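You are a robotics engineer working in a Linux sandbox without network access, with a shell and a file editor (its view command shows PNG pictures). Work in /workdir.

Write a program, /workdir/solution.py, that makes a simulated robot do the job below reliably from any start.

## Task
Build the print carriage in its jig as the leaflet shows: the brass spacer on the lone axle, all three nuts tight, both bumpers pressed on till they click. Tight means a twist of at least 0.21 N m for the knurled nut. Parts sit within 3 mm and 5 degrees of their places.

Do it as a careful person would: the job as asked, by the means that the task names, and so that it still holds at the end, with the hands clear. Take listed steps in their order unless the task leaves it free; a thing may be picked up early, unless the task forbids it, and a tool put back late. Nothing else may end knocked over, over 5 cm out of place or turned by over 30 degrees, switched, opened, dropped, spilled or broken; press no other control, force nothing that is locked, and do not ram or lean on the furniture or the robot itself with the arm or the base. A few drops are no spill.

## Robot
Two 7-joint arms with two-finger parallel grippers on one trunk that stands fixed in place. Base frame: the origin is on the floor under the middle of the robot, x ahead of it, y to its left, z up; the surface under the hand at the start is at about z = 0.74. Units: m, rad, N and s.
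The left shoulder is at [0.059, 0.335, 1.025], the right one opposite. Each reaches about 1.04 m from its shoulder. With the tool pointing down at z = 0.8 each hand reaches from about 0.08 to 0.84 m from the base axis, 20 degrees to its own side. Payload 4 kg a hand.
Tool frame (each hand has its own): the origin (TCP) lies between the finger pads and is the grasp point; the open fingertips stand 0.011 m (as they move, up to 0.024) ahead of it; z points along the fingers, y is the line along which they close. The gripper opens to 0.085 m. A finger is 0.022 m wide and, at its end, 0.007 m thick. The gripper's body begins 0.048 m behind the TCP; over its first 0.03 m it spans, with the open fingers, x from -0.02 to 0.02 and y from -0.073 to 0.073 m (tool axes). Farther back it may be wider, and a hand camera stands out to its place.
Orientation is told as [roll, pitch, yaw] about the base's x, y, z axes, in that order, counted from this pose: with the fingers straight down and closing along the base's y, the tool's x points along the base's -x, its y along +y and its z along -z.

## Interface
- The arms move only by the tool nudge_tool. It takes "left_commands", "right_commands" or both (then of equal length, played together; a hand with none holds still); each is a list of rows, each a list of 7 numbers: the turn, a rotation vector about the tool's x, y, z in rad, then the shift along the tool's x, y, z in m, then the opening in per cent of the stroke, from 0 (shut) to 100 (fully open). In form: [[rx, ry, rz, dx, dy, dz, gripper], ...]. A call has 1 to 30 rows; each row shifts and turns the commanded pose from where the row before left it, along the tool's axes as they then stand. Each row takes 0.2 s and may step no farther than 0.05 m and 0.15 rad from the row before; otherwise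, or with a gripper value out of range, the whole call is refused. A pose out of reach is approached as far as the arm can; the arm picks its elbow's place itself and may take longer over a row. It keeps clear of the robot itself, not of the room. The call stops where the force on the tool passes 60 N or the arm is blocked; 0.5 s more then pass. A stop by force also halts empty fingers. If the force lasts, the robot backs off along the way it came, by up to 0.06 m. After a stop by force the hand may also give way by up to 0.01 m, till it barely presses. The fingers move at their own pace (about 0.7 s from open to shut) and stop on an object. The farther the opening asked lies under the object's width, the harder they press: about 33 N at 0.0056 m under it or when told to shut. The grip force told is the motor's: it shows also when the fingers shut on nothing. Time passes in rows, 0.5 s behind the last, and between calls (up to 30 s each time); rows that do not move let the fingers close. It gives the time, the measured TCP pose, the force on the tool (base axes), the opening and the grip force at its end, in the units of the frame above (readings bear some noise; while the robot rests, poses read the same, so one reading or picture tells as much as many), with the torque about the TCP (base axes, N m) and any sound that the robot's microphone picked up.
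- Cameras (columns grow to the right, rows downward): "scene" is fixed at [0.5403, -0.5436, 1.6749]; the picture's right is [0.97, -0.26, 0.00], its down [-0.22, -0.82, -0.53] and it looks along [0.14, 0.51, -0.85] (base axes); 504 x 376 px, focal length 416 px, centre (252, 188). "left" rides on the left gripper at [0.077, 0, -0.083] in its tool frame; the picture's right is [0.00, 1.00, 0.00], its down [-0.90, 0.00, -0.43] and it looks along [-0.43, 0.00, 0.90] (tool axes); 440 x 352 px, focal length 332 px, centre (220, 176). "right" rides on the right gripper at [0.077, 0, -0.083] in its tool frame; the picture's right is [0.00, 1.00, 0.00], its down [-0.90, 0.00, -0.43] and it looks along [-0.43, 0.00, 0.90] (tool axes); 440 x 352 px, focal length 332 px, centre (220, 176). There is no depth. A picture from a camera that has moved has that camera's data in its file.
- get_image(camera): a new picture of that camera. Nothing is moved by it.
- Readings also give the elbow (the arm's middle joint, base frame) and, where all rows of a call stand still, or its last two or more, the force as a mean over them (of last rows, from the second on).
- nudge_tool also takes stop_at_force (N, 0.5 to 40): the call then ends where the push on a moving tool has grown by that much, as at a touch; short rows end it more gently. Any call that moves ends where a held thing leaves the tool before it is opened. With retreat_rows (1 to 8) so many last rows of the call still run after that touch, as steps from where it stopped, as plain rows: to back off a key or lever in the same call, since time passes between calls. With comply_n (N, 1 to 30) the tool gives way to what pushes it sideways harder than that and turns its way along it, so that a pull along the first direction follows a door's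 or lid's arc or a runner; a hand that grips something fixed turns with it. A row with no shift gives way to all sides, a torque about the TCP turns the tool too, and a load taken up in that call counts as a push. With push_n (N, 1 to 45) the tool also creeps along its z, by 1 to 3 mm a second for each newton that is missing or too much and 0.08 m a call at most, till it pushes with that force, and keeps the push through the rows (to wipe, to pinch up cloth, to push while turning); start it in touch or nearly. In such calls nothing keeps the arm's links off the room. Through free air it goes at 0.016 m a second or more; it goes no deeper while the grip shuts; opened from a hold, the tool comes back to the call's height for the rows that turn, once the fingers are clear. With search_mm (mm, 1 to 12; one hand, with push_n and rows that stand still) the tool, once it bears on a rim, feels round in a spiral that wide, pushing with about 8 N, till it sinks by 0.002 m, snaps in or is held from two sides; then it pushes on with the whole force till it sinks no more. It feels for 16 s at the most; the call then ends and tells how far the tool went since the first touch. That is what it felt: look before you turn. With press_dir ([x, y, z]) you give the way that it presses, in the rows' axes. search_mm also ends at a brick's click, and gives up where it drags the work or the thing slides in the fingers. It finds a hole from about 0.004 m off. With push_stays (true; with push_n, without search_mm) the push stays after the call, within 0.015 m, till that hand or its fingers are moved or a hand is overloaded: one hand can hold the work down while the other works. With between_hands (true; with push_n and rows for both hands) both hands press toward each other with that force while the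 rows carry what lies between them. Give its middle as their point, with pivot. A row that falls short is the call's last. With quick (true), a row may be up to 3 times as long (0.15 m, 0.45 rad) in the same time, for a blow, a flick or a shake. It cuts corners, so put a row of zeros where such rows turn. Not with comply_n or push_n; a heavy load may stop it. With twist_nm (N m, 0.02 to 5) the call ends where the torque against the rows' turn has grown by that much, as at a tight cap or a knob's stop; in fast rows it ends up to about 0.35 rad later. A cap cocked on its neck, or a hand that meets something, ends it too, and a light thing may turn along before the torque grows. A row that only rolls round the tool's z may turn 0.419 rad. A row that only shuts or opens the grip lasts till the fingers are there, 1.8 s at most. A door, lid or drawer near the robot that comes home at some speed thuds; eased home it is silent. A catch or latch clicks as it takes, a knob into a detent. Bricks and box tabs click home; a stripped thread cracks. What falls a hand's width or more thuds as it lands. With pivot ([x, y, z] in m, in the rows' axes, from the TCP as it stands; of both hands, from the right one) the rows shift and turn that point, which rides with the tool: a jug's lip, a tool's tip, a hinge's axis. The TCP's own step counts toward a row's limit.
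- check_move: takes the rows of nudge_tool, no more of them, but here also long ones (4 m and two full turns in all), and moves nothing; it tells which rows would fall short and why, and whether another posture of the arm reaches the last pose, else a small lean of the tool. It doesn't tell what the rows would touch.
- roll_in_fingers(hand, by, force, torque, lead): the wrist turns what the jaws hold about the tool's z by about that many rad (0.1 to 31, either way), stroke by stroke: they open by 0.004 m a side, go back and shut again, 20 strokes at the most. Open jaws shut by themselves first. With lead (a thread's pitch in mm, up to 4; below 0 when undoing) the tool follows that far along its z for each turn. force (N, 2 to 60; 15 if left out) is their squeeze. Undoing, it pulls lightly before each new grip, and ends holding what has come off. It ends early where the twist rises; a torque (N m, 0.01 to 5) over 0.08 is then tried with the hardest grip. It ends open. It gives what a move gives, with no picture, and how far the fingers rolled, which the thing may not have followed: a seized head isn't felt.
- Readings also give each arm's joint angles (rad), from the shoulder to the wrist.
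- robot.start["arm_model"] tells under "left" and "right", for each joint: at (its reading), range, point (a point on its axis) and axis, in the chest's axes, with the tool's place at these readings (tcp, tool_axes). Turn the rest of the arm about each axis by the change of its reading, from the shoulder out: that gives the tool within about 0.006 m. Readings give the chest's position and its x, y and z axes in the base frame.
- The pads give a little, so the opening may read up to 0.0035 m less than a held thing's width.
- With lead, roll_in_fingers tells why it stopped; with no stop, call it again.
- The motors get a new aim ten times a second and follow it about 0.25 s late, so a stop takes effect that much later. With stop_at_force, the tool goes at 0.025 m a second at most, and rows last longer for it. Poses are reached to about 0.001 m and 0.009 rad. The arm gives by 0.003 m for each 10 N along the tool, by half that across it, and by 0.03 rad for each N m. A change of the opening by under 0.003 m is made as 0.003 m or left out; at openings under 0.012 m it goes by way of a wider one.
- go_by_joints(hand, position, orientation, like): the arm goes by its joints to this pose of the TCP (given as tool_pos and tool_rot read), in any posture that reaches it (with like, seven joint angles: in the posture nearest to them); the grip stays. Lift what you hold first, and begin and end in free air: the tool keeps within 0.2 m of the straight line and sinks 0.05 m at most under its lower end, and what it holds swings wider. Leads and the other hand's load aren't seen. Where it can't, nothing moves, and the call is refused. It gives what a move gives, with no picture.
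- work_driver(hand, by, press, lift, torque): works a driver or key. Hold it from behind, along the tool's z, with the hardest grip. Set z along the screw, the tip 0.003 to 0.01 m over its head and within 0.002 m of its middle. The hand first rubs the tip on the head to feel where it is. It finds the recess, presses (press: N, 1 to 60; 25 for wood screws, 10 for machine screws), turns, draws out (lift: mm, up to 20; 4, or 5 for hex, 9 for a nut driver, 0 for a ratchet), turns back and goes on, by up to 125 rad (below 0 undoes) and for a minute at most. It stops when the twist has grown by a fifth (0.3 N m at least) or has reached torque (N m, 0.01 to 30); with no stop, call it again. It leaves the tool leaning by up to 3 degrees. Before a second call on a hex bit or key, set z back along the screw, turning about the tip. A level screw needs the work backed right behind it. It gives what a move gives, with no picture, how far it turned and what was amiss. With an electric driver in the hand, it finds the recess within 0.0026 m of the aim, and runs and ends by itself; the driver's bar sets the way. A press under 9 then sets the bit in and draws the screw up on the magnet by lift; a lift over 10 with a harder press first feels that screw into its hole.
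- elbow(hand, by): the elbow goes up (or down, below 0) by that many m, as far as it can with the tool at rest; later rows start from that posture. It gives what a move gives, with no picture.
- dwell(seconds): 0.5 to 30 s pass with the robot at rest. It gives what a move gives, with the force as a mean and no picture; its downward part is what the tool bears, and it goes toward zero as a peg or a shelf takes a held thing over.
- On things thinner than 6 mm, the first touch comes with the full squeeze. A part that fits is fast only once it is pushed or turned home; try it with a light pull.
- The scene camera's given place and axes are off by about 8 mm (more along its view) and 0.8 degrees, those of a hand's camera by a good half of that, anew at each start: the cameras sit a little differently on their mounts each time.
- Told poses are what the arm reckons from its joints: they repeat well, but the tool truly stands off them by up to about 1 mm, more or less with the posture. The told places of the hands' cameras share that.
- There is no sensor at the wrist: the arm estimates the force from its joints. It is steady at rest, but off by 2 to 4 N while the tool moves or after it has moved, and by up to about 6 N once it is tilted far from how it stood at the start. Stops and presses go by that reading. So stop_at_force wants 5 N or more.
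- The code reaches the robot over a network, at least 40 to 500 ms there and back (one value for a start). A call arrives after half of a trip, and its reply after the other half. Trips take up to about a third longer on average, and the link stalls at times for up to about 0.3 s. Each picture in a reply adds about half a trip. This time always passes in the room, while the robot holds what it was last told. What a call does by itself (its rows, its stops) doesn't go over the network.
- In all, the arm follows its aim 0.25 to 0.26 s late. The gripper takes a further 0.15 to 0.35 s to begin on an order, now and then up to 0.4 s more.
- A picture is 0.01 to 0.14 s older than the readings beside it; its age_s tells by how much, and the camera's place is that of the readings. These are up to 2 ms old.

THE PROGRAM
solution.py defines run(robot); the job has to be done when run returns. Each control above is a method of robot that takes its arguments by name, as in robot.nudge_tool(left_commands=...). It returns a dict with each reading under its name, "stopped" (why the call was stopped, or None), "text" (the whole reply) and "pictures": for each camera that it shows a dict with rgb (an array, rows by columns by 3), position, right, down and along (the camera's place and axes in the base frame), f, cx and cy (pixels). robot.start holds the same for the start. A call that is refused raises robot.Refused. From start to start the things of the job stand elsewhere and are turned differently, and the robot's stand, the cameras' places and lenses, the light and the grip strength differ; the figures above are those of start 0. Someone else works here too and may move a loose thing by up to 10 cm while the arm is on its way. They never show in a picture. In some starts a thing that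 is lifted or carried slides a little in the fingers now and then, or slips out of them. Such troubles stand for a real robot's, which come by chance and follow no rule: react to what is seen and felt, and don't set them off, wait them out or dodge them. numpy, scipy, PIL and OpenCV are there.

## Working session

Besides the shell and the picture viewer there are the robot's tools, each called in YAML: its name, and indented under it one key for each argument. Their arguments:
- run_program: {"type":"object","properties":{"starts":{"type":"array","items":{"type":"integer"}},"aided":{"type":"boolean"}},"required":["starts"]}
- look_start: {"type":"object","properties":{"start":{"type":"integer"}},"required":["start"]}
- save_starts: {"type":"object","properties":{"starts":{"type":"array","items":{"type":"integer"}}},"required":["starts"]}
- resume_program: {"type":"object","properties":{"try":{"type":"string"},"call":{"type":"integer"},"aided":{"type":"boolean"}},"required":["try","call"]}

Start 0 reads:
clock: 0.0
left_tool_pos: [0.5075, 0.1933, 0.9971]
left_tool_rot: [0.0, 0.0, -0.001]
left_wrist_force: [0.0, 0.0, 0.0]
left_moment: [0.0, 0.0, 0.0]
left_width: 0.0851
left_grip_force: 0.1
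left_joint angles: [-0.134, 0.508, -0.681, 1.468, 0.325, 1.281, 2.566]
left_elbow: [0.258, 0.364, 1.3951]
right_tool_pos: [0.4161, -0.1953, 1.0887]
right_tool_rot: [-0.003, -0.002, 0.005]
right_wrist_force: [0.0, 0.0, 0.0]
right_moment: [0.0, 0.0, 0.0]
right_width: 0.0851
right_grip_force: 0.0
right_joint angles: [-0.499, 0.386, -1.243, 1.513, 0.368, 1.504, 2.4]
right_elbow: [0.189, -0.4109, 1.417]
chest position: [0.0, 0.0001, 1.0247]
chest axes: [[1.0, -0.0002, 0.0], [0.0002, 1.0, 0.0], [0.0, 0.0, 1.0]]
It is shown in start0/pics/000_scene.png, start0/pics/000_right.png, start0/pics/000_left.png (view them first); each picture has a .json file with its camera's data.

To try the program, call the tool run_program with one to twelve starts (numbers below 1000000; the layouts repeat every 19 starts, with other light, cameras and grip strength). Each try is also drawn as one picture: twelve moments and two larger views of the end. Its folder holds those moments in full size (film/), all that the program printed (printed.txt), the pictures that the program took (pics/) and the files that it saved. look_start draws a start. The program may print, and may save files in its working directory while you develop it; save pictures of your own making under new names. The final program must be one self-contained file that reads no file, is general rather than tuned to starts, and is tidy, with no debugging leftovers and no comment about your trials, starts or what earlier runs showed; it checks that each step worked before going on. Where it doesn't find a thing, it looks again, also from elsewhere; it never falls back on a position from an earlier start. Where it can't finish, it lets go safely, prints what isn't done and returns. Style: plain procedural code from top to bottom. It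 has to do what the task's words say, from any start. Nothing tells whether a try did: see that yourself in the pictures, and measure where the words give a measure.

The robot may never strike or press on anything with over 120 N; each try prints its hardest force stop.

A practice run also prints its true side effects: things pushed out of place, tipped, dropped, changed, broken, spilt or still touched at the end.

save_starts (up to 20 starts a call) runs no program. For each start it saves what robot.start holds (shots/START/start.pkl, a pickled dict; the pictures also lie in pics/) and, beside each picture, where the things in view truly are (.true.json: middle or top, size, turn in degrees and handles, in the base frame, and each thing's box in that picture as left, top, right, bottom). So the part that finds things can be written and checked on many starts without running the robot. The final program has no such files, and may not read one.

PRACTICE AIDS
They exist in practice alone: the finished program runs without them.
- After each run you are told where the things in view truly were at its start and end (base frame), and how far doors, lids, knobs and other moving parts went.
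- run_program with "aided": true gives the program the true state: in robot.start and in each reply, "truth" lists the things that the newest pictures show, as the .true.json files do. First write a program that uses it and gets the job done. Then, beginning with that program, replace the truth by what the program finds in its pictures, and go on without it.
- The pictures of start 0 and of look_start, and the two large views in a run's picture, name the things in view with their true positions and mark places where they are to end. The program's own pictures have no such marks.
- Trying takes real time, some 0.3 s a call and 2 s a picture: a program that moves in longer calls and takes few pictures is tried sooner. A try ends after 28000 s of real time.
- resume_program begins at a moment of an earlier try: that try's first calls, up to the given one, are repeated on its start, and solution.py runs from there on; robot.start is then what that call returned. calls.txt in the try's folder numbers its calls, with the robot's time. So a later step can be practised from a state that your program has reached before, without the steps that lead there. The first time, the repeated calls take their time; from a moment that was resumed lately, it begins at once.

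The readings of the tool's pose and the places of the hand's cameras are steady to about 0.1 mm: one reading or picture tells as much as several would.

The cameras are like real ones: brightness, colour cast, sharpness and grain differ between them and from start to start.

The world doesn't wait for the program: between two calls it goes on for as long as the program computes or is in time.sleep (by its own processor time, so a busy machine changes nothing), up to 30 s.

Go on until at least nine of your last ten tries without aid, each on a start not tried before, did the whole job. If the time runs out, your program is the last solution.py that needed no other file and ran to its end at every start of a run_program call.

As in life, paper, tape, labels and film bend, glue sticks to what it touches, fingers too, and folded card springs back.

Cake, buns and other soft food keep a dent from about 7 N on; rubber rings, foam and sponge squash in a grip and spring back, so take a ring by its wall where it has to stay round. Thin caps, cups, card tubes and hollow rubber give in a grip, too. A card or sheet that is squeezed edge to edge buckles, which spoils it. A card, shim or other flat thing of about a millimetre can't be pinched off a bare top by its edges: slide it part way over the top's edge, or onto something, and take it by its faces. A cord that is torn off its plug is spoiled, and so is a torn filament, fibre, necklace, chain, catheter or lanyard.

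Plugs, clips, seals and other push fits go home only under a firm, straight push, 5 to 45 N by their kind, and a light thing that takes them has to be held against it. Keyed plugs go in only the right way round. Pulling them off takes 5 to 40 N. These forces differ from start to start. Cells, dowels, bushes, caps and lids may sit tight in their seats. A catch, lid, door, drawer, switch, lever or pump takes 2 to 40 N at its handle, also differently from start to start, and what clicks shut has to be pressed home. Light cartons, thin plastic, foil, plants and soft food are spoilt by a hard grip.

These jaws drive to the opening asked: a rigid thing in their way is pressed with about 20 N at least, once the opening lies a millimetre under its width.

```bash
cd /workdir; ls -laR . | head -50; cat start0/pics/*.json; nproc; free -g; python3 -c "import cv2, scipy, numpy; print(cv2.__version__, scipy.__version__, numpy.__version__)"
```

```text
.:
total 16
drwxr-xr-x  4 agent agent 4096 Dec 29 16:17 .
drwxr-xr-x 22 root  root  4096 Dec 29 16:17 ..
drwxr-xr-x  2 agent agent 4096 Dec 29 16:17 pics
drwxr-xr-x  3 agent agent 4096 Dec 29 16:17 start0

./pics:
total 8
drwxr-xr-x 2 agent agent 4096 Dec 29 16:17 .
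drwxr-xr-x 4 agent agent 4096 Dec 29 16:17 ..

./start0:
total 12
drwxr-xr-x 3 agent agent 4096 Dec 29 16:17 .
drwxr-xr-x 4 agent agent 4096 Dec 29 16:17 ..
drwxr-xr-x 2 agent agent 4096 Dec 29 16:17 pics

./start0/pics:
total 752
drwxr-xr-x 2 agent agent   4096 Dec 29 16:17 .
drwxr-xr-x 3 agent agent   4096 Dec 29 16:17 ..
-rw-r--r-- 1 agent agent    192 Jan  1  1970 000_left.json
-rw-r--r-- 1 agent agent 193879 Jan  1  1970 000_left.png
-rw-r--r-- 1 agent agent    197 Jan  1  1970 000_right.json
-rw-r--r-- 1 agent agent 234136 Jan  1  1970 000_right.png
-rw-r--r-- 1 agent agent    198 Jan  1  1970 000_scene.json
-rw-r--r-- 1 agent agent 312758 Jan  1  1970 000_scene.png
{"position": [0.4307, 0.1934, 1.081], "right": [0.0025, 1.0, -0.0002], "down": [0.9028, -0.0021, 0.43], "along": [0.43, -0.0013, -0.9028], "f": 332.0, "cx": 220.0, "cy": 176.0, "age_s": 0.043}{"position": [0.3396, -0.1957, 1.1706], "right": [-0.003, 1.0, -0.0035], "down": [0.9021, 0.0042, 0.4317], "along": [0.4317, -0.0019, -0.9021], "f": 332.0, "cx": 220.0, "cy": 176.0, "age_s": 0.028}{"position": [0.5403, -0.5436, 1.6749], "right": [0.9653, -0.2611, 0.0], "down": [-0.2213, -0.818, -0.5309], "along": [0.1386, 0.5125, -0.8474], "f": 415.7, "cx": 252.0, "cy": 188.0, "age_s": 0.045}2
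               total        used        free      shared  buff/cache   available
Mem:               3           0           3           0           0           3
Swap:              0           0           0
4.12.0 1.16.1 2.3.5
```

View /workdir/start0/pics/000_scene.png

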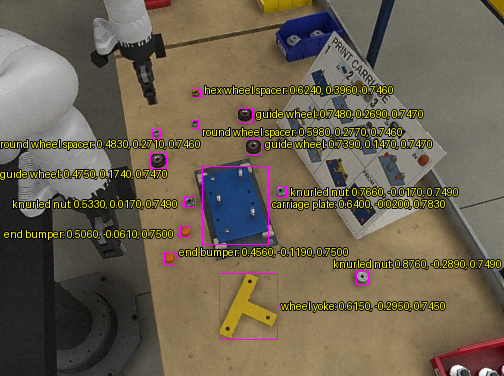

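View /workdir/start0/pics/000_right.png

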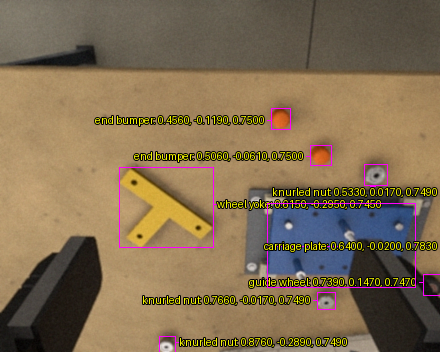

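View /workdir/start0/pics/000_left.png

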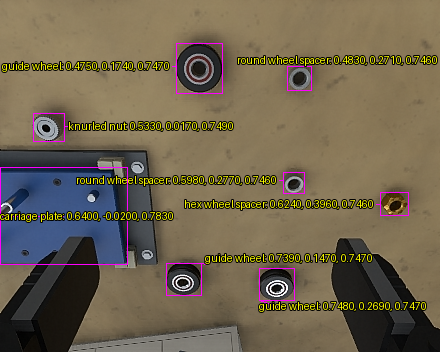

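save_starts:
  starts: [0,1,2,3,4,5,6,7,8,9,10,11,12,13,14,15,16,17,18]

```text
shots/0: start.pkl, pics/000_scene.true.json, pics/000_right.true.json, pics/000_left.true.json
shots/1: start.pkl, pics/000_scene.true.json, pics/000_right.true.json, pics/000_left.true.json
shots/2: start.pkl, pics/000_scene.true.json, pics/000_right.true.json, pics/000_left.true.json
shots/3: start.pkl, pics/000_scene.true.json, pics/000_right.true.json, pics/000_left.true.json
shots/4: start.pkl, pics/000_scene.true.json, pics/000_right.true.json, pics/000_left.true.json
shots/5: start.pkl, pics/000_scene.true.json, pics/000_right.true.json, pics/000_left.true.json
shots/6: start.pkl, pics/000_scene.true.json, pics/000_right.true.json, pics/000_left.true.json
shots/7: start.pkl, pics/000_scene.true.json, pics/000_right.true.json, pics/000_left.true.json
shots/8: start.pkl, pics/000_scene.true.json, pics/000_right.true.json, pics/000_left.true.json
shots/9: start.pkl, pics/000_scene.true.json, pics/000_right.true.json, pics/000_left.true.json
shots/10: start.pkl, pics/000_scene.true.json, pics/000_right.true.json, pics/000_left.true.json
shots/11: start.pkl, pics/000_scene.true.json, pics/000_right.true.json, pics/000_left.true.json
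shots/12: start.pkl, pics/000_scene.true.json, pics/000_right.true.json, pics/000_left.true.json
shots/13: start.pkl, pics/000_scene.true.json, pics/000_right.true.json, pics/000_left.true.json
shots/14: start.pkl, pics/000_scene.true.json, pics/000_right.true.json, pics/000_left.true.json
shots/15: start.pkl, pics/000_scene.true.json, pics/000_right.true.json, pics/000_left.true.json
shots/16: start.pkl, pics/000_scene.true.json, pics/000_right.true.json, pics/000_left.true.json
shots/17: start.pkl, pics/000_scene.true.json, pics/000_right.true.json, pics/000_left.true.json
shots/18: start.pkl, pics/000_scene.true.json, pics/000_right.true.json, pics/000_left.true.json
```

```bash
cd /workdir; ls -R shots/0 pics | head -40; cat shots/0/pics/000_scene.true.json; echo; python3 -c "
import pickle
s=pickle.load(open('shots/0/start.pkl','rb'))
for k,v in s.items():
    if k=='pictures':
        for c,p in v.items(): print(c,{a:(b if a!='rgb' else b.shape) for a,b in p.items()})
    else: print(k,':',v)
"
```

```text
pics:

shots/0:
pics
start.pkl

shots/0/pics:
000_left.json
000_left.png
000_left.true.json
000_right.json
000_right.png
000_right.true.json
000_scene.json
000_scene.png
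000_scene.true.json
{"time_s": 0.0, "things": [{"name": "round wheel spacer", "centre": [0.598, 0.277, 0.746], "size": [0.021, 0.021, 0.012], "yaw": -155.0, "tilt": 0, "foot_top_z": [0.74, 0.752], "box": [191, 120, 198, 128]}, {"name": "guide wheel", "centre": [0.748, 0.269, 0.747], "size": [0.044, 0.044, 0.015], "yaw": 178.0, "tilt": 0, "foot_top_z": [0.74, 0.755], "box": [237, 108, 252, 122]}, {"name": "round wheel spacer", "centre": [0.483, 0.271, 0.746], "size": [0.021, 0.021, 0.012], "yaw": -159.0, "tilt": 0, "foot_top_z": [0.74, 0.752], "box": [152, 129, 160, 138]}, {"name": "guide wheel", "centre": [0.475, 0.174, 0.747], "size": [0.044, 0.044, 0.015], "yaw": -142.0, "tilt": 0, "foot_top_z": [0.74, 0.755], "box": [150, 153, 166, 168]}, {"name": "hex wheel spacer", "centre": [0.624, 0.396, 0.746], "size": [0.027, 0.023, 0.012], "yaw": -141.0, "tilt": 0, "foot_top_z": [0.74, 0.752], "box": [191, 89, 200, 97]}, {"name": "guide wheel", "centre": [0.739, 0.147, 0.747], "size": [0.044, 0.044, 0.015], "yaw": 34.0, "tilt": 0, "foot_top_z": [0.74, 0.755], "box": [245, 139, 261, 154]}, {"name": "wheel yoke", "centre": [0.615, -0.295, 0.745], "size": [0.148, 0.1, 0.01], "yaw": 50.0, "tilt": 0, "foot_top_z": [0.74, 0.75], "box": [219, 273, 277, 339]}, {"name": "knurled nut", "centre": [0.766, -0.017, 0.749], "size": [0.028, 0.028, 0.018], "yaw": 80.0, "tilt": 0, "foot_top_z": [0.74, 0.758], "box": [275, 186, 286, 197]}, {"name": "knurled nut", "centre": [0.533, 0.017, 0.749], "size": [0.028, 0.028, 0.018], "yaw": -54.0, "tilt": 0, "foot_top_z": [0.74, 0.758], "box": [184, 196, 195, 207]}, {"name": "knurled nut", "centre": [0.876, -0.289, 0.749], "size": [0.028, 0.028, 0.018], "yaw": 56.0, "tilt": 0, "foot_top_z": [0.74, 0.758], "box": [356, 271, 368, 284]}, {"name": "end bumper",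 "centre": [0.456, -0.119, 0.75], "size": [0.023, 0.023, 0.02], "yaw": -20.0, "tilt": 0, "foot_top_z": [0.74, 0.76], "box": [164, 252, 175, 264]}, {"name": "end bumper", "centre": [0.506, -0.061, 0.75], "size": [0.023, 0.023, 0.02], "yaw": -159.0, "tilt": 0, "foot_top_z": [0.74, 0.76], "box": [180, 226, 191, 237]}, {"name": "carriage plate", "centre": [0.64, -0.02, 0.783], "size": [0.2, 0.124, 0.063], "yaw": -90.0, "tilt": 0, "foot_top_z": [0.752, 0.815], "box": [202, 166, 268, 244]}]}
stopped : None
text : clock: 0.0
left_tool_pos: [0.5075, 0.1933, 0.9971]
left_tool_rot: [0.0, 0.0, -0.001]
left_wrist_force: [0.0, 0.0, 0.0]
left_moment: [0.0, 0.0, 0.0]
left_width: 0.0851
left_grip_force: 0.1
left_joint angles: [-0.134, 0.508, -0.681, 1.468, 0.325, 1.281, 2.566]
left_elbow: [0.258, 0.364, 1.3951]
right_tool_pos: [0.4161, -0.1953, 1.0887]
right_tool_rot: [-0.003, -0.002, 0.005]
right_wrist_force: [0.0, 0.0, 0.0]
right_moment: [0.0, 0.0, 0.0]
right_width: 0.0851
right_grip_force: 0.0
right_joint angles: [-0.499, 0.386, -1.243, 1.513, 0.368, 1.504, 2.4]
right_elbow: [0.189, -0.4109, 1.417]
chest position: [0.0, 0.0001, 1.0247]
chest axes: [[1.0, -0.0002, 0.0], [0.0002, 1.0, 0.0], [0.0, 0.0, 1.0]]
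clock : 0.0
left_tool_pos : [0.5075, 0.1933, 0.9971]
left_tool_rot : [0.0, 0.0, -0.001]
left_wrist_force : [0.0, 0.0, 0.0]
left_moment : [0.0, 0.0, 0.0]
left_width : 0.0851
left_grip_force : 0.1
left_joint angles : [-0.134, 0.508, -0.681, 1.468, 0.325, 1.281, 2.566]
left_elbow : [0.258, 0.364, 1.3951]
right_tool_pos : [0.4161, -0.1953, 1.0887]
right_tool_rot : [-0.003, -0.002, 0.005]
right_wrist_force : [0.0, 0.0, 0.0]
right_moment : [0.0, 0.0, 0.0]
right_width : 0.0851
right_grip_force : 0.0
right_joint angles : [-0.499, 0.386, -1.243, 1.513, 0.368, 1.504, 2.4]
right_elbow : [0.189, -0.4109, 1.417]
chest position : [0.0, 0.0001, 1.0247]
chest axes : [[1.0, -0.0002, 0.0], [0.0002, 1.0, 0.0], [0.0, 0.0, 1.0]]
scene {'position': array([ 0.5403, -0.5436,  1.6749]), 'right': array([ 0.9653, -0.2611,  0.    ]), 'down': array([-0.2213, -0.818 , -0.5309]), 'along': array([ 0.1386,  0.5125, -0.8474]), 'f': 415.7, 'cx': 252.0, 'cy': 188.0, 'age_s': 0.045, 'rgb': (376, 504, 3)}
right {'position': array([ 0.3396, -0.1957,  1.1706]), 'right': array([-0.003 ,  1.    , -0.0035]), 'down': array([0.9021, 0.0042, 0.4317]), 'along': array([ 0.4317, -0.0019, -0.9021]), 'f': 332.0, 'cx': 220.0, 'cy': 176.0, 'age_s': 0.028, 'rgb': (352, 440, 3)}
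left {'position': array([0.4307, 0.1934, 1.081 ]), 'right': array([ 2.5e-03,  1.0e+00, -2.0e-04]), 'down': array([ 0.9028, -0.0021,  0.43  ]), 'along': array([ 0.43  , -0.0013, -0.9028]), 'f': 332.0, 'cx': 220.0, 'cy': 176.0, 'age_s': 0.043, 'rgb': (352, 440, 3)}
arm_model : {'left': {'at': [-0.13404, 0.50737, -0.68068, 1.46747, 0.32446, 1.28142, 2.56494], 'range': [[-3.05433, 3.05433], [-2.19911, 2.19911], [-3.05433, 3.05433], [0.03491, 2.53073], [-3.05433, 3.05433], [-2.04204, 2.04204], [-3.05433, 3.05433]], 'point': [[0.06, 0.33, -0.1284], [0.0593, 0.3353, 0.0], [0.1597, 0.3553, 0.1839], [0.2582, 0.3636, 0.3697], [0.4228, 0.2491, 0.3122], [0.5077, 0.1936, 0.2819], [0.5076, 0.1934, 0.1145]], 'axis': [[0.0, 0.0, -1.0], [-0.1337, 0.991, 0.0], [0.4815, 0.0649, 0.874], [0.4412, 0.8437, -0.3058], [0.8029, -0.5233, -0.2854], [0.546, 0.8378, -0.0002], [-0.0001, -0.0001, -1.0]], 'slides': [False, False, False, False, False, False, False], 'tcp': [0.5076, 0.1934, -0.0276], 'tool_axes': [[-1.0, 0.0009, 0.0001], [0.0009, 1.0, -0.0001], [-0.0001, -0.0001, -1.0]]}, 'right': {'at': [-0.49829, 0.38502, -1.24198, 1.51268, 0.36826, 1.505, 2.4007], 'range': [[-3.05433, 3.05433], [-2.19911, 2.19911], [-3.05433, 3.05433], [0.03491, 2.53073], [-3.05433, 3.05433], [-2.04204, 2.04204], [-3.05433, 3.05433]], 'point': [[0.06, -0.33, -0.1284], [0.0574, -0.3347, 0.0], [0.1238, -0.3781, 0.195], [0.1893, -0.4114, 0.3922], [0.3382, -0.2659, 0.3805], [0.4157, -0.194, 0.3734], [0.4159, -0.1946, 0.2059]], 'axis': [[0.0, 0.0, 1.0], [0.4779, 0.8784, 0.0], [-0.33, 0.1795, -0.9268], [-0.6161, 0.7028, 0.3555], [-0.7332, -0.6767, 0.0672], [-0.6784, 0.7346, -0.004], [-0.0017, 0.0039, 1.0]], 'slides': [False, False, False, False, False, False, False], 'tcp': [0.4161, -0.1951, 0.0639], 'tool_axes': [[-1.0, -0.0047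, -0.0016], [-0.0047, 1.0, -0.0039], [0.0017, -0.0039, -1.0]]}}
```

```bash
cd /workdir; mkdir -p dev; cat > dev/m.py <<'E'
import pickle, json, numpy as np, cv2
ims=[]
for i in range(19):
    s=pickle.load(open(f'shots/{i}/start.pkl','rb'))
    ims.append(s['pictures']['scene']['rgb'])
    p=s['pictures']
    print(i, s['left_tool_pos'], s['left_tool_rot'], s['right_tool_pos'], s['right_tool_rot'], s['chest position'], p['scene']['position'], p['scene']['f'], p['left']['f'], p['right']['f'])
for k in range(0,19,6):
    g=ims[k:k+6]
    while len(g)<6: g.append(np.zeros_like(ims[0]))
    cv2.imwrite(f'dev/scenes{k//6}.png', np.vstack([np.hstack(g[:3]),np.hstack(g[3:])])[:,:,::-1])
cv2.imwrite('dev/s0.png', cv2.resize(ims[0],None,fx=3,fy=3,interpolation=cv2.INTER_CUBIC)[:,:,::-1])
for i in range(19):
    t=json.load(open(f'shots/{i}/pics/000_scene.true.json'))
    print(i)
    for th in sorted(t['things'],key=lambda a:a['name']): print('   ',th['name'],th['centre'],th['size'],th['yaw'],th['tilt'],th['foot_top_z'], {k:v for k,v in th.items() if k not in ('name','centre','size','yaw','tilt','foot_top_z','box')})
E
python3 dev/m.py > dev/o.txt; head -75 dev/o.txt
```

```text
0 [0.5075, 0.1933, 0.9971] [0.0, 0.0, -0.001] [0.4161, -0.1953, 1.0887] [-0.003, -0.002, 0.005] [0.0, 0.0001, 1.0247] [ 0.5403 -0.5436  1.6749] 415.7 332.0 332.0
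1 [0.4055, 0.2181, 1.0871] [0.002, 0.0, 0.002] [0.5285, -0.1254, 1.0276] [0.0, 0.0, 0.0] [-0.0001, 0.0, 1.0247] [0.1554 0.6242 1.5261] 447.5 332.0 332.0
2 [0.4236, 0.1784, 1.0624] [0.0, 0.0, 0.0] [0.4248, -0.1747, 1.0946] [0.0, 0.001, 0.004] [0.0001, 0.0001, 1.0247] [ 0.3345 -0.6024  1.5243] 460.3 332.0 332.0
3 [0.4526, 0.0829, 1.0902] [0.002, 0.0, -0.003] [0.4626, -0.286, 1.0612] [0.0, -0.002, -0.002] [-0.0, -0.0, 1.0249] [0.4341 0.71   1.4516] 404.3 332.0 332.0
4 [0.5309, 0.1167, 1.0116] [-0.002, 0.0, -0.002] [0.485, -0.2447, 0.9973] [0.0, -0.002, -0.002] [0.0001, -0.0001, 1.025] [0.2741 0.9619 1.5585] 516.5 332.0 332.0
5 [0.4371, 0.1436, 1.0979] [-0.002, -0.002, 0.0] [0.5238, -0.3457, 0.9932] [0.0, -0.002, -0.002] [0.0002, 0.0, 1.0247] [0.2327 0.6869 1.515 ] 374.9 332.0 332.0
6 [0.4421, 0.1269, 1.0988] [0.0, 0.0, 0.0] [0.5196, -0.2933, 1.0262] [0.0, -0.002, 0.0] [0.0001, 0.0001, 1.0248] [0.0328 1.049  1.5993] 516.5 332.0 332.0
7 [0.4494, 0.0987, 1.0358] [0.0, -0.002, 0.0] [0.5516, -0.3492, 1.0142] [0.0, -0.002, 0.0] [0.0, 0.0, 1.0248] [-0.1788  0.2213  1.4154] 501.1 332.0 332.0
8 [0.4998, 0.4042, 1.0619] [0.0, -0.002, -0.002] [0.5256, -0.1375, 1.0081] [-0.002, -0.003, 0.002] [0.0001, 0.0, 1.0248] [0.3306 0.1494 1.8585] 423.9 332.0 332.0
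9 [0.4883, 0.2385, 1.0636] [0.0, 0.0, 0.0] [0.4913, -0.2327, 1.0085] [0.0, -0.002, -0.002] [0.0, 0.0, 1.025] [0.5208 1.0333 1.6545] 516.5 332.0 332.0
10 [0.4791, 0.2564, 1.0647] [0.0, 0.0, 0.0] [0.4369, -0.1442, 1.0713] [0.0, 0.0, -0.002] [-0.0001, -0.0, 1.0248] [ 0.1319 -0.7057  1.4229] 516.5 332.0 332.0
11 [0.4209, 0.3444, 1.0842] [0.002, -0.002, -0.003] [0.374, -0.0368, 1.025] [0.0, -0.002, 0.0] [-0.0, -0.0, 1.0248] [0.5225 0.7943 1.5076] 399.4 332.0 332.0
12 [0.4136, 0.2017, 1.0947] [0.0, -0.004, 0.0] [0.4386, -0.1382, 1.0619] [0.0, 0.0, 0.0] [-0.0, 0.0001, 1.0249] [0.4942 0.5896 1.624 ] 390.5 332.0 332.0
13 [0.4922, 0.2301, 1.0334] [0.002, 0.0, 0.0] [0.5179, -0.1617, 1.0108] [0.004, 0.0, 0.002] [0.0001, -0.0001, 1.0248] [0.1895 0.7719 1.3639] 445.6 332.0 332.0
14 [0.4869, 0.24, 1.0056] [0.0, 0.0, -0.002] [0.5229, -0.1477, 0.9958] [0.002, 0.0, 0.002] [0.0001, 0.0001, 1.0249] [0.4317 0.7017 1.5957] 391.1 332.0 332.0
15 [0.4417, 0.1279, 1.0553] [0.0, 0.0, 0.0] [0.4186, -0.1905, 1.0829] [0.0, 0.0, -0.002] [0.0001, -0.0, 1.0249] [ 0.2977 -0.7003  1.4527] 448.5 332.0 332.0
16 [0.4885, 0.3916, 1.0625] [-0.002, 0.002, -0.002] [0.4564, -0.058, 1.0115] [0.0, -0.002, 0.0] [0.0001, -0.0001, 1.0249] [0.1272 1.2197 1.6121] 516.5 332.0 332.0
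17 [0.4439, 0.3128, 1.0445] [0.002, -0.002, -0.002] [0.3739, -0.0393, 1.0455] [0.0, 0.0, 0.0] [0.0001, -0.0, 1.0247] [0.1906 1.0392 1.7261] 516.5 332.0 332.0
18 [0.4803, 0.2543, 1.0009] [0.0, -0.002, 0.0] [0.5133, -0.1767, 0.9967] [0.0, 0.0, 0.002] [-0.0001, 0.0, 1.0247] [0.2507 0.8122 1.4208] 403.5 332.0 332.0
0
    carriage plate [0.64, -0.02, 0.783] [0.2, 0.124, 0.063] -90.0 0 [0.752, 0.815] {}
    end bumper [0.456, -0.119, 0.75] [0.023, 0.023, 0.02] -20.0 0 [0.74, 0.76] {}
    end bumper [0.506, -0.061, 0.75] [0.023, 0.023, 0.02] -159.0 0 [0.74, 0.76] {}
    guide wheel [0.748, 0.269, 0.747] [0.044, 0.044, 0.015] 178.0 0 [0.74, 0.755] {}
    guide wheel [0.475, 0.174, 0.747] [0.044, 0.044, 0.015] -142.0 0 [0.74, 0.755] {}
    guide wheel [0.739, 0.147, 0.747] [0.044, 0.044, 0.015] 34.0 0 [0.74, 0.755] {}
    hex wheel spacer [0.624, 0.396, 0.746] [0.027, 0.023, 0.012] -141.0 0 [0.74, 0.752] {}
    knurled nut [0.766, -0.017, 0.749] [0.028, 0.028, 0.018] 80.0 0 [0.74, 0.758] {}
    knurled nut [0.533, 0.017, 0.749] [0.028, 0.028, 0.018] -54.0 0 [0.74, 0.758] {}
    knurled nut [0.876, -0.289, 0.749] [0.028, 0.028, 0.018] 56.0 0 [0.74, 0.758] {}
    round wheel spacer [0.598, 0.277, 0.746] [0.021, 0.021, 0.012] -155.0 0 [0.74, 0.752] {}
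    round wheel spacer [0.483, 0.271, 0.746] [0.021, 0.021, 0.012] -159.0 0 [0.74, 0.752] {}
    wheel yoke [0.615, -0.295, 0.745] [0.148, 0.1, 0.01] 50.0 0 [0.74, 0.75] {}
1
    carriage plate [0.59, 0.08, 0.783] [0.2, 0.124, 0.063] -90.0 0 [0.752, 0.815] {}
    end bumper [0.723, 0.034, 0.75] [0.023, 0.023, 0.02] 166.0 0 [0.74, 0.76] {}
    end bumper [0.449, -0.368, 0.75] [0.023, 0.023, 0.02] -86.0 0 [0.74, 0.76] {}
    guide wheel [0.519, 0.28, 0.747] [0.044, 0.044, 0.015] 102.0 0 [0.74, 0.755] {}
    guide wheel [0.422, 0.098, 0.747] [0.044, 0.044, 0.015] -135.0 0 [0.74, 0.755] {}
    guide wheel [0.726, 0.135, 0.747] [0.044, 0.044, 0.015] 175.0 0 [0.74, 0.755] {}
    hex wheel spacer [0.448, 0.284, 0.746] [0.027, 0.023, 0.012] -48.0 0 [0.74, 0.752] {}
    knurled nut [0.467, -0.061, 0.749] [0.028, 0.028, 0.018] -41.0 0 [0.74, 0.758] {}
    knurled nut [0.415, -0.2, 0.749] [0.028, 0.028, 0.018] 38.0 0 [0.74, 0.758] {}
    knurled nut [0.717, -0.038, 0.749] [0.028, 0.028, 0.018] -78.0 0 [0.74, 0.758] {}
    round wheel spacer [0.505, 0.422, 0.746] [0.021, 0.021, 0.012] 8.0 0 [0.74, 0.752] {}
    round wheel spacer [0.588, 0.335, 0.746] [0.021, 0.021, 0.012] -96.0 0 [0.74, 0.752] {}
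    wheel yoke [0.775, -0.21, 0.745] [0.148, 0.1, 0.01] 108.0 0 [0.74, 0.75] {}
2
    carriage plate [0.49, 0.08, 0.783] [0.2, 0.124, 0.063] -90.0 0 [0.752, 0.815] {}
    end bumper [0.407, -0.28, 0.75] [0.023, 0.023, 0.02] -56.0 0 [0.74, 0.76] {}
    end bumper [0.375, -0.132, 0.75] [0.023, 0.023, 0.02] 0.0 0 [0.74, 0.76] {}
    guide wheel [0.618, 0.315, 0.747] [0.044, 0.044, 0.015] 17.0 0 [0.74, 0.755] {}
    guide wheel [0.32, 0.068, 0.747] [0.044, 0.044, 0.015] -80.0 0 [0.74, 0.755] {}
    guide wheel [0.461, 0.253, 0.747] [0.044, 0.044, 0.015] 140.0 0 [0.74, 0.755] {}
    hex wheel spacer [0.369, 0.297, 0.746] [0.027, 0.023, 0.012] 107.0 0 [0.74, 0.752] {}
    knurled nut [0.64, -0.018, 0.749] [0.028, 0.028, 0.018] 102.0 0 [0.74, 0.758] {}
    knurled nut [0.307, -0.01, 0.749] [0.028, 0.028, 0.018] -16.0 0 [0.74, 0.758] {}
    knurled nut [0.343, -0.184, 0.749] [0.028, 0.028, 0.018] -27.0 0 [0.74, 0.758] {}
    round wheel spacer [0.293, 0.2, 0.746] [0.021, 0.021, 0.012] -144.0 0 [0.74, 0.752] {}
    round wheel spacer [0.403, 0.347, 0.746] [0.021, 0.021, 0.012] -66.0 0 [0.74, 0.752] {}
    wheel yoke [0.61, -0.16, 0.745] [0.148, 0.1, 0.01] 75.0 0 [0.74, 0.75] {}
3
    carriage plate [0.59, -0.02, 0.783] [0.2, 0.124, 0.063] -90.0 0 [0.752, 0.815] {}
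    end bumper [0.54, -0.191, 0.75] [0.023, 0.023, 0.02] -102.0 0 [0.74, 0.76] {}
    end bumper [0.736, -0.045, 0.75] [0.023, 0.023, 0.02] -88.0 0 [0.74, 0.76] {}
    guide wheel [0.41, 0.172, 0.747] [0.044, 0.044, 0.015] 115.0 0 [0.74, 0.755] {}
    guide wheel [0.534, 0.31, 0.747] [0.044, 0.044, 0.015] 26.0 0 [0.74, 0.755] {}
    guide wheel [0.696, 0.126, 0.747] [0.044, 0.044, 0.015] 125.0 0 [0.74, 0.755] {}
    hex wheel spacer [0.494, 0.236, 0.746] [0.027, 0.023, 0.012] -177.0 0 [0.74, 0.752] {}
    knurled nut [0.439, -0.096, 0.749] [0.028, 0.028, 0.018] 110.0 0 [0.74, 0.758] {}
    knurled nut [0.474, -0.234, 0.749] [0.028, 0.028, 0.018] -61.0 0 [0.74, 0.758] {}
    knurled nut [0.52, -0.377, 0.749] [0.028, 0.028, 0.018] -70.0 0 [0.74, 0.758] {}
    round wheel spacer [0.697, 0.044, 0.746] [0.021, 0.021, 0.012] -98.0 0 [0.74, 0.752] {}
    round wheel spacer [0.643, 0.21, 0.746] [0.021, 0.021, 0.012] -23.0 0 [0.74, 0.752] {}
    wheel yoke [0.67, -0.362, 0.745] [0.148, 0.1, 0.01] 94.0 0 [0.74, 0.75] {}
```

View /workdir/dev/s0.png

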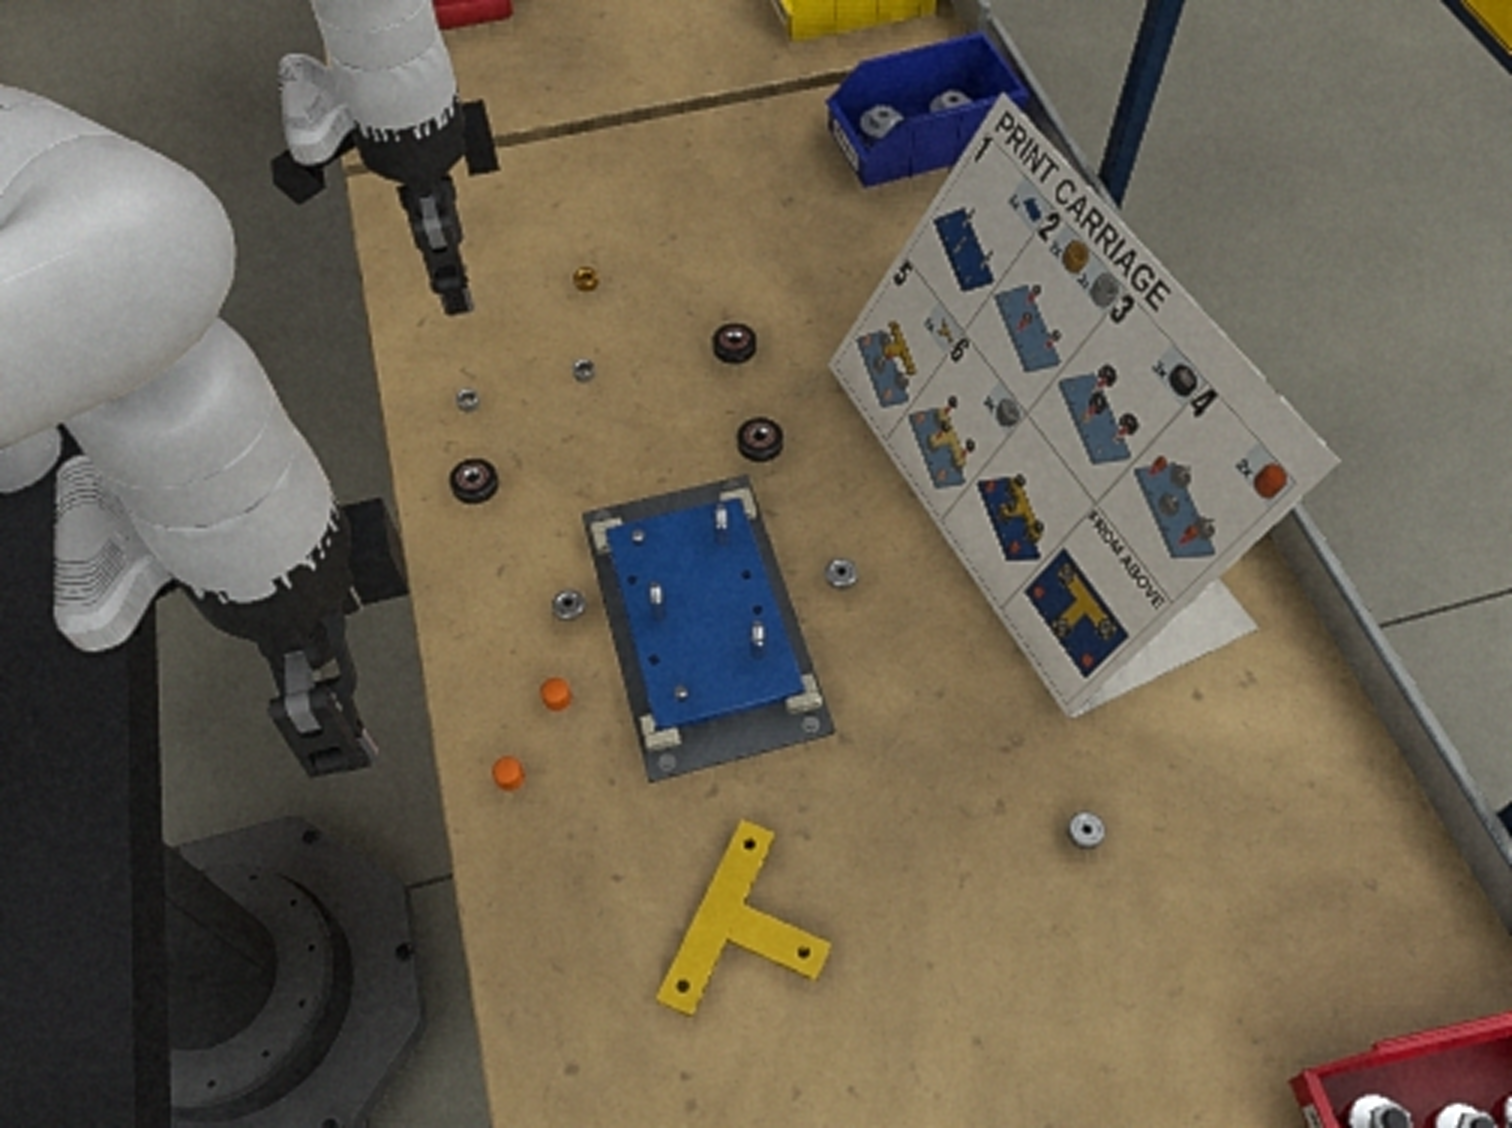

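View /workdir/dev/scenes0.png

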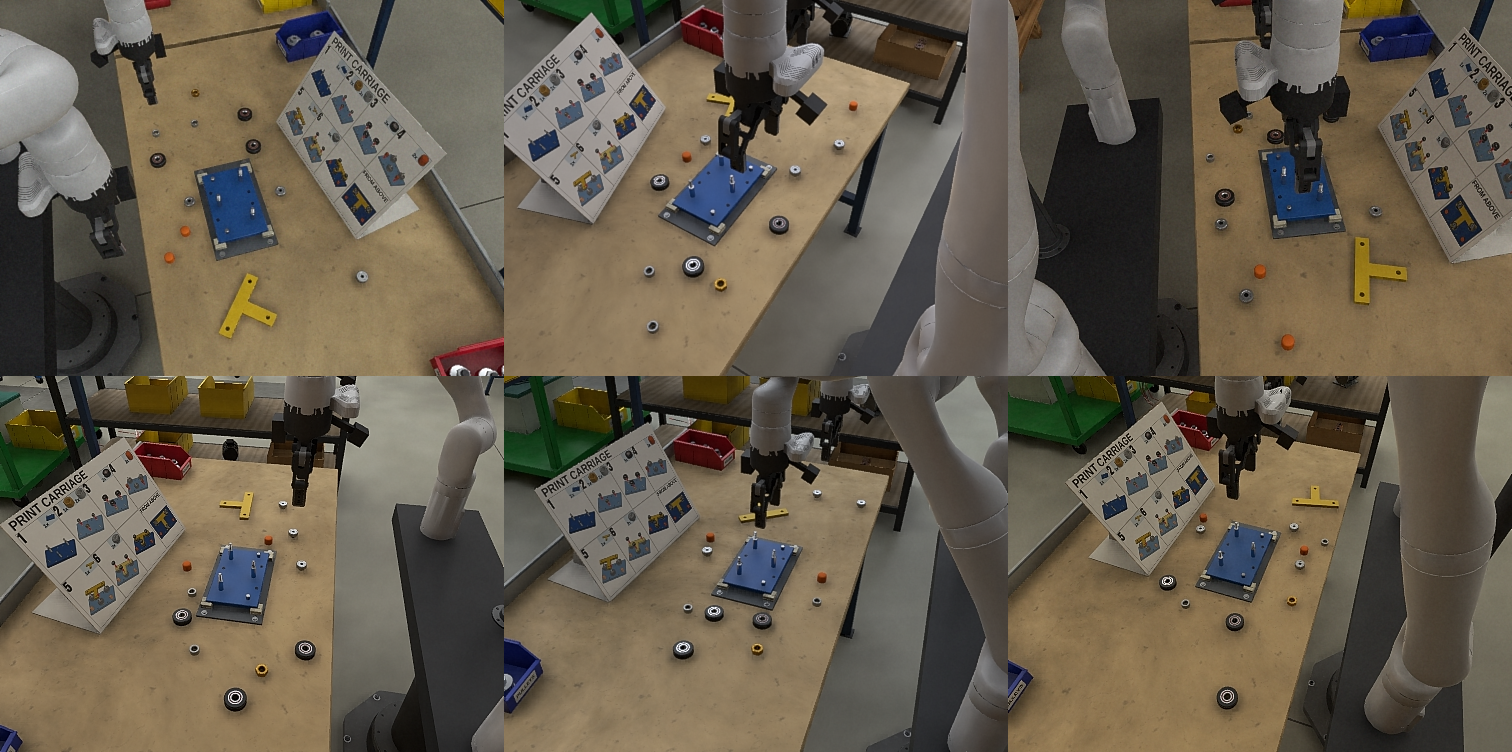

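View /workdir/dev/scenes1.png

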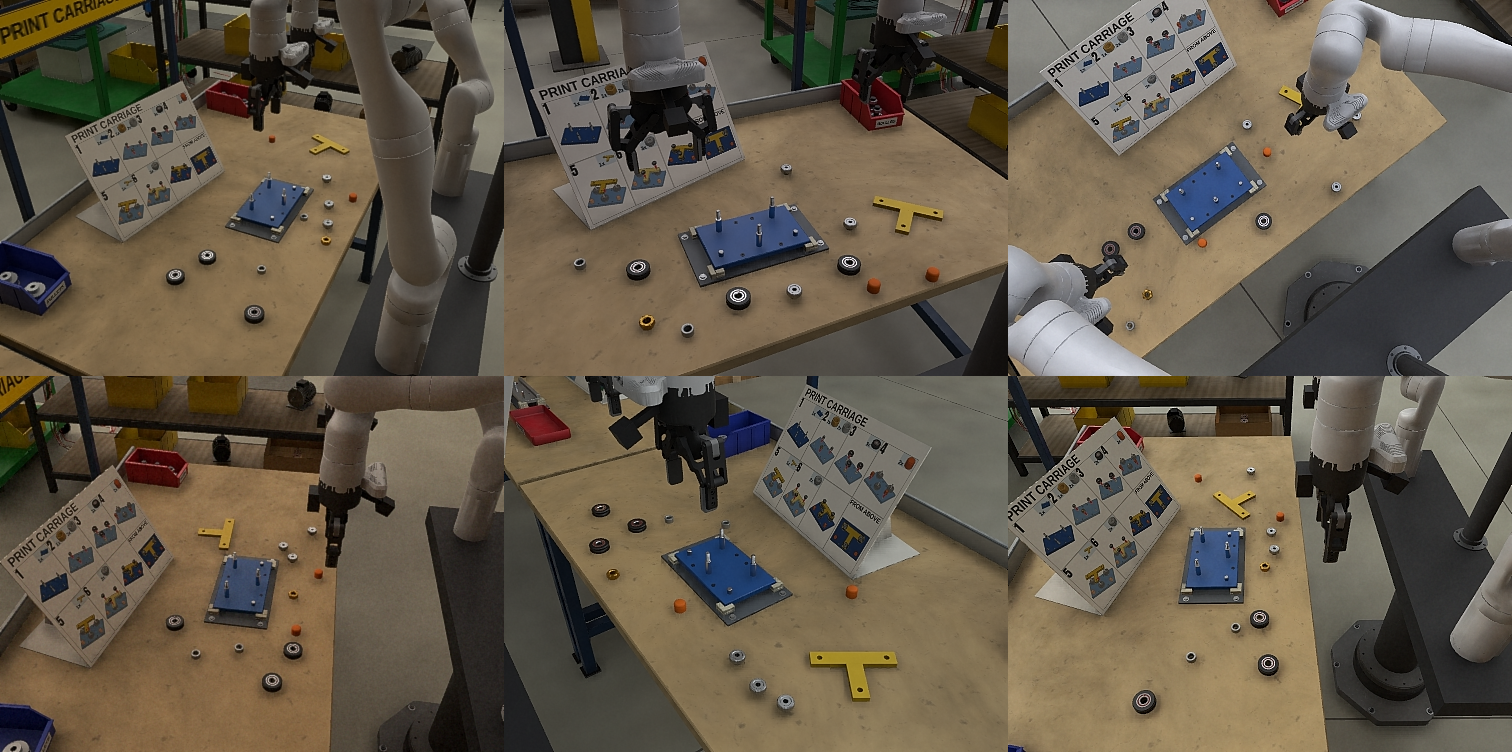

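View /workdir/dev/scenes2.png

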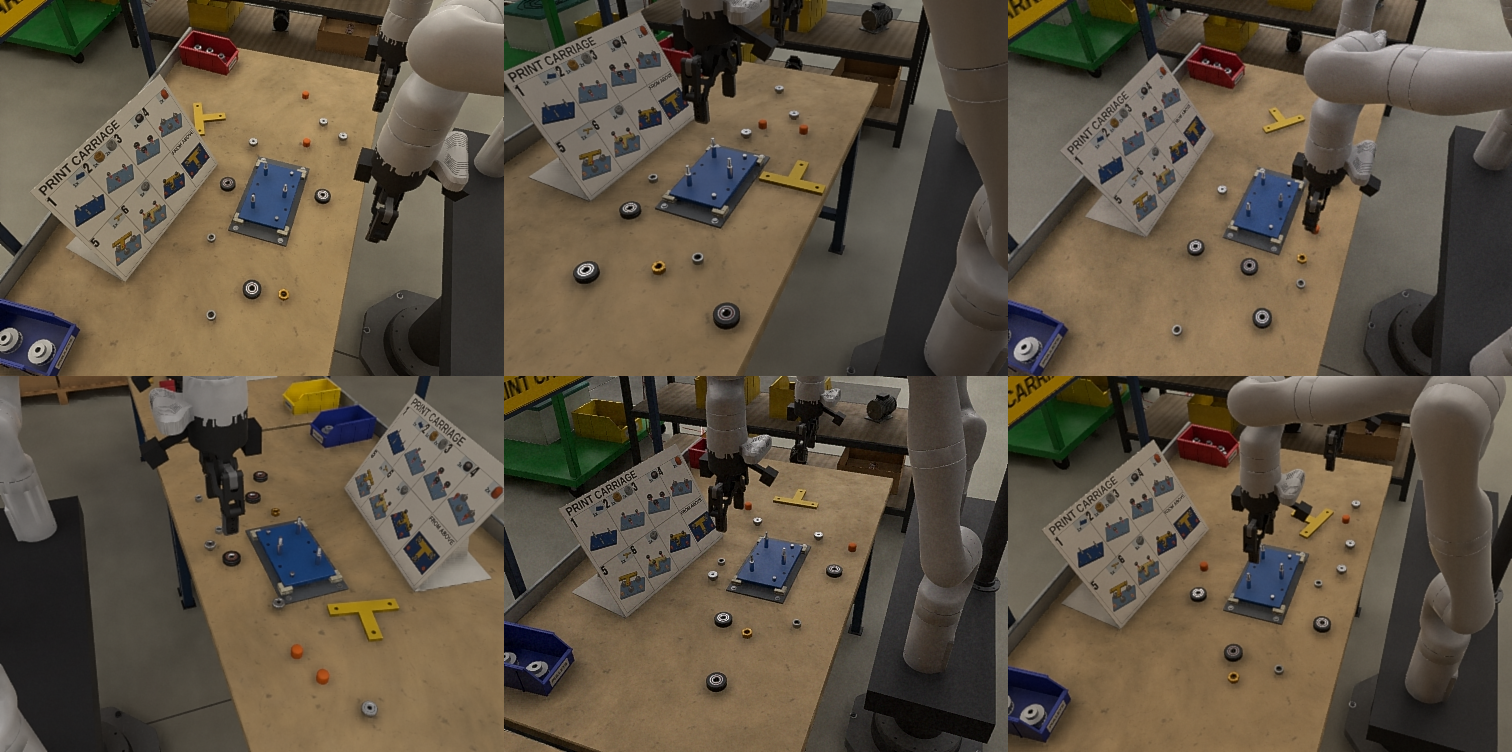

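```bash
cd /workdir; cat > dev/lay.py <<'E'
import json, numpy as np, cv2
tiles=[]
for i in range(19):
    th={}
    for c in ('scene','left','right'):
        for t in json.load(open(f'shots/{i}/pics/000_{c}.true.json'))['things']:
            th[(t['name'],tuple(t['centre']))]=t
    th=list(th.values())
    pl=[t for t in th if t['name']=='carriage plate'][0]
    yk=[t for t in th if t['name']=='wheel yoke']
    print(i,len(th),pl['centre'],pl['yaw'],[ (y['centre'],y['yaw']) for y in yk], set(t['name'] for t in th)-{'carriage plate','end bumper','guide wheel','hex wheel spacer','knurled nut','round wheel spacer','wheel yoke'}, set(t['tilt'] for t in th))
    im=np.full((330,380,3),255,np.uint8)
    P=lambda x,y:(int(190-y*360),int(330-(x-0.1)*360))
    for t in th:
        x,y,_=t['centre']
        col={'carriage plate':(200,80,0),'end bumper':(0,100,255),'guide wheel':(0,0,0),'hex wheel spacer':(0,180,200),'knurled nut':(0,160,0),'round wheel spacer':(150,150,150),'wheel yoke':(0,220,255)}[t['name']]
        if t['size'][0]>0.1:
            a=np.radians(t['yaw']);u=np.array([np.cos(a),np.sin(a)]);v=np.array([-u[1],u[0]])
            pts=[P(*(np.array([x,y])+sx*u*t['size'][0]/2+sy*v*t['size'][1]/2)) for sx,sy in((1,1),(1,-1),(-1,-1),(-1,1))]
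            cv2.polylines(im,[np.array(pts)],True,col,2)
        else: cv2.circle(im,P(x,y),int(t['size'][0]*180),col,-1)
    for x in (0.3,0.5,0.7,0.9): cv2.line(im,P(x,-.5),P(x,.5),(230,230,230))
    cv2.line(im,P(0.1,0),P(1,0),(230,230,230))
    cv2.putText(im,str(i),(5,20),0,0.6,(0,0,0));cv2.rectangle(im,(0,0),(379,329),(0,0,0))
    tiles.append(im)
    al=np.array([t['centre'] for t in th]); print('    ',al.min(0),al.max(0), 'rel', (al-pl['centre']).min(0).round(3), (al-pl['centre']).max(0).round(3))
tiles.append(tiles[0]*0)
cv2.imwrite('dev/lay.png',np.vstack([np.hstack(tiles[k:k+5]) for k in range(0,20,5)]))
E
python3 dev/lay.py
```

```text
0 13 [0.64, -0.02, 0.783] -90.0 [([0.615, -0.295, 0.745], 50.0)] set() {0}
     [ 0.456 -0.295  0.745] [0.876 0.396 0.783] rel [-0.184 -0.275 -0.038] [0.236 0.416 0.   ]
1 13 [0.59, 0.08, 0.783] -90.0 [([0.775, -0.21, 0.745], 108.0)] set() {0}
     [ 0.415 -0.368  0.745] [0.775 0.422 0.783] rel [-0.175 -0.448 -0.038] [0.185 0.342 0.   ]
2 13 [0.49, 0.08, 0.783] -90.0 [([0.61, -0.16, 0.745], 75.0)] set() {0}
     [ 0.293 -0.28   0.745] [0.64  0.347 0.783] rel [-0.197 -0.36  -0.038] [0.15  0.267 0.   ]
3 13 [0.59, -0.02, 0.783] -90.0 [([0.67, -0.362, 0.745], 94.0)] set() {0}
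     [ 0.41  -0.377  0.745] [0.736 0.31  0.783] rel [-0.18  -0.357 -0.038] [0.146 0.33  0.   ]
4 13 [0.59, -0.02, 0.783] -90.0 [([0.686, -0.295, 0.745], 38.0)] set() {0}
     [ 0.404 -0.439  0.745] [0.763 0.302 0.783] rel [-0.186 -0.419 -0.038] [0.173 0.322 0.   ]
5 15 [0.49, 0.03, 0.783] -90.0 [([0.356, -0.305, 0.745], 14.0)] {'leaflet', 'cam roller'} {0}Traceback (most recent call last):
  File "/workdir/dev/lay.py", line 16, in <module>
    col={'carriage plate':(200,80,0),'end bumper':(0,100,255),'guide wheel':(0,0,0),'hex wheel spacer':(0,180,200),'knurled nut':(0,160,0),'round wheel spacer':(150,150,150),'wheel yoke':(0,220,255)}[t['name']]
        ~~~~~~~~~~~~~~~~~~~~~~~~~~~~~~~~~~~~~~~~~~~~~~~~~~~~~~~~~~~~~~~~~~~~~~~~~~~~~~~~~~~~~~~~~~~~~~~~~~~~~~~~~~~~~~~~~~~~~~~~~~~~~~~~~~~~~~~~~~~~~~~~~~~~~~~~~~~~~~~~~~~~~~~~~~~~~~~~~~~~~~~~~~~~~~~^^^^^^^^^^^
KeyError: 'cam roller'
```

View /workdir/dev/lay.png

```text
The path /workdir/dev/lay.png does not exist. Please provide a valid path.
```

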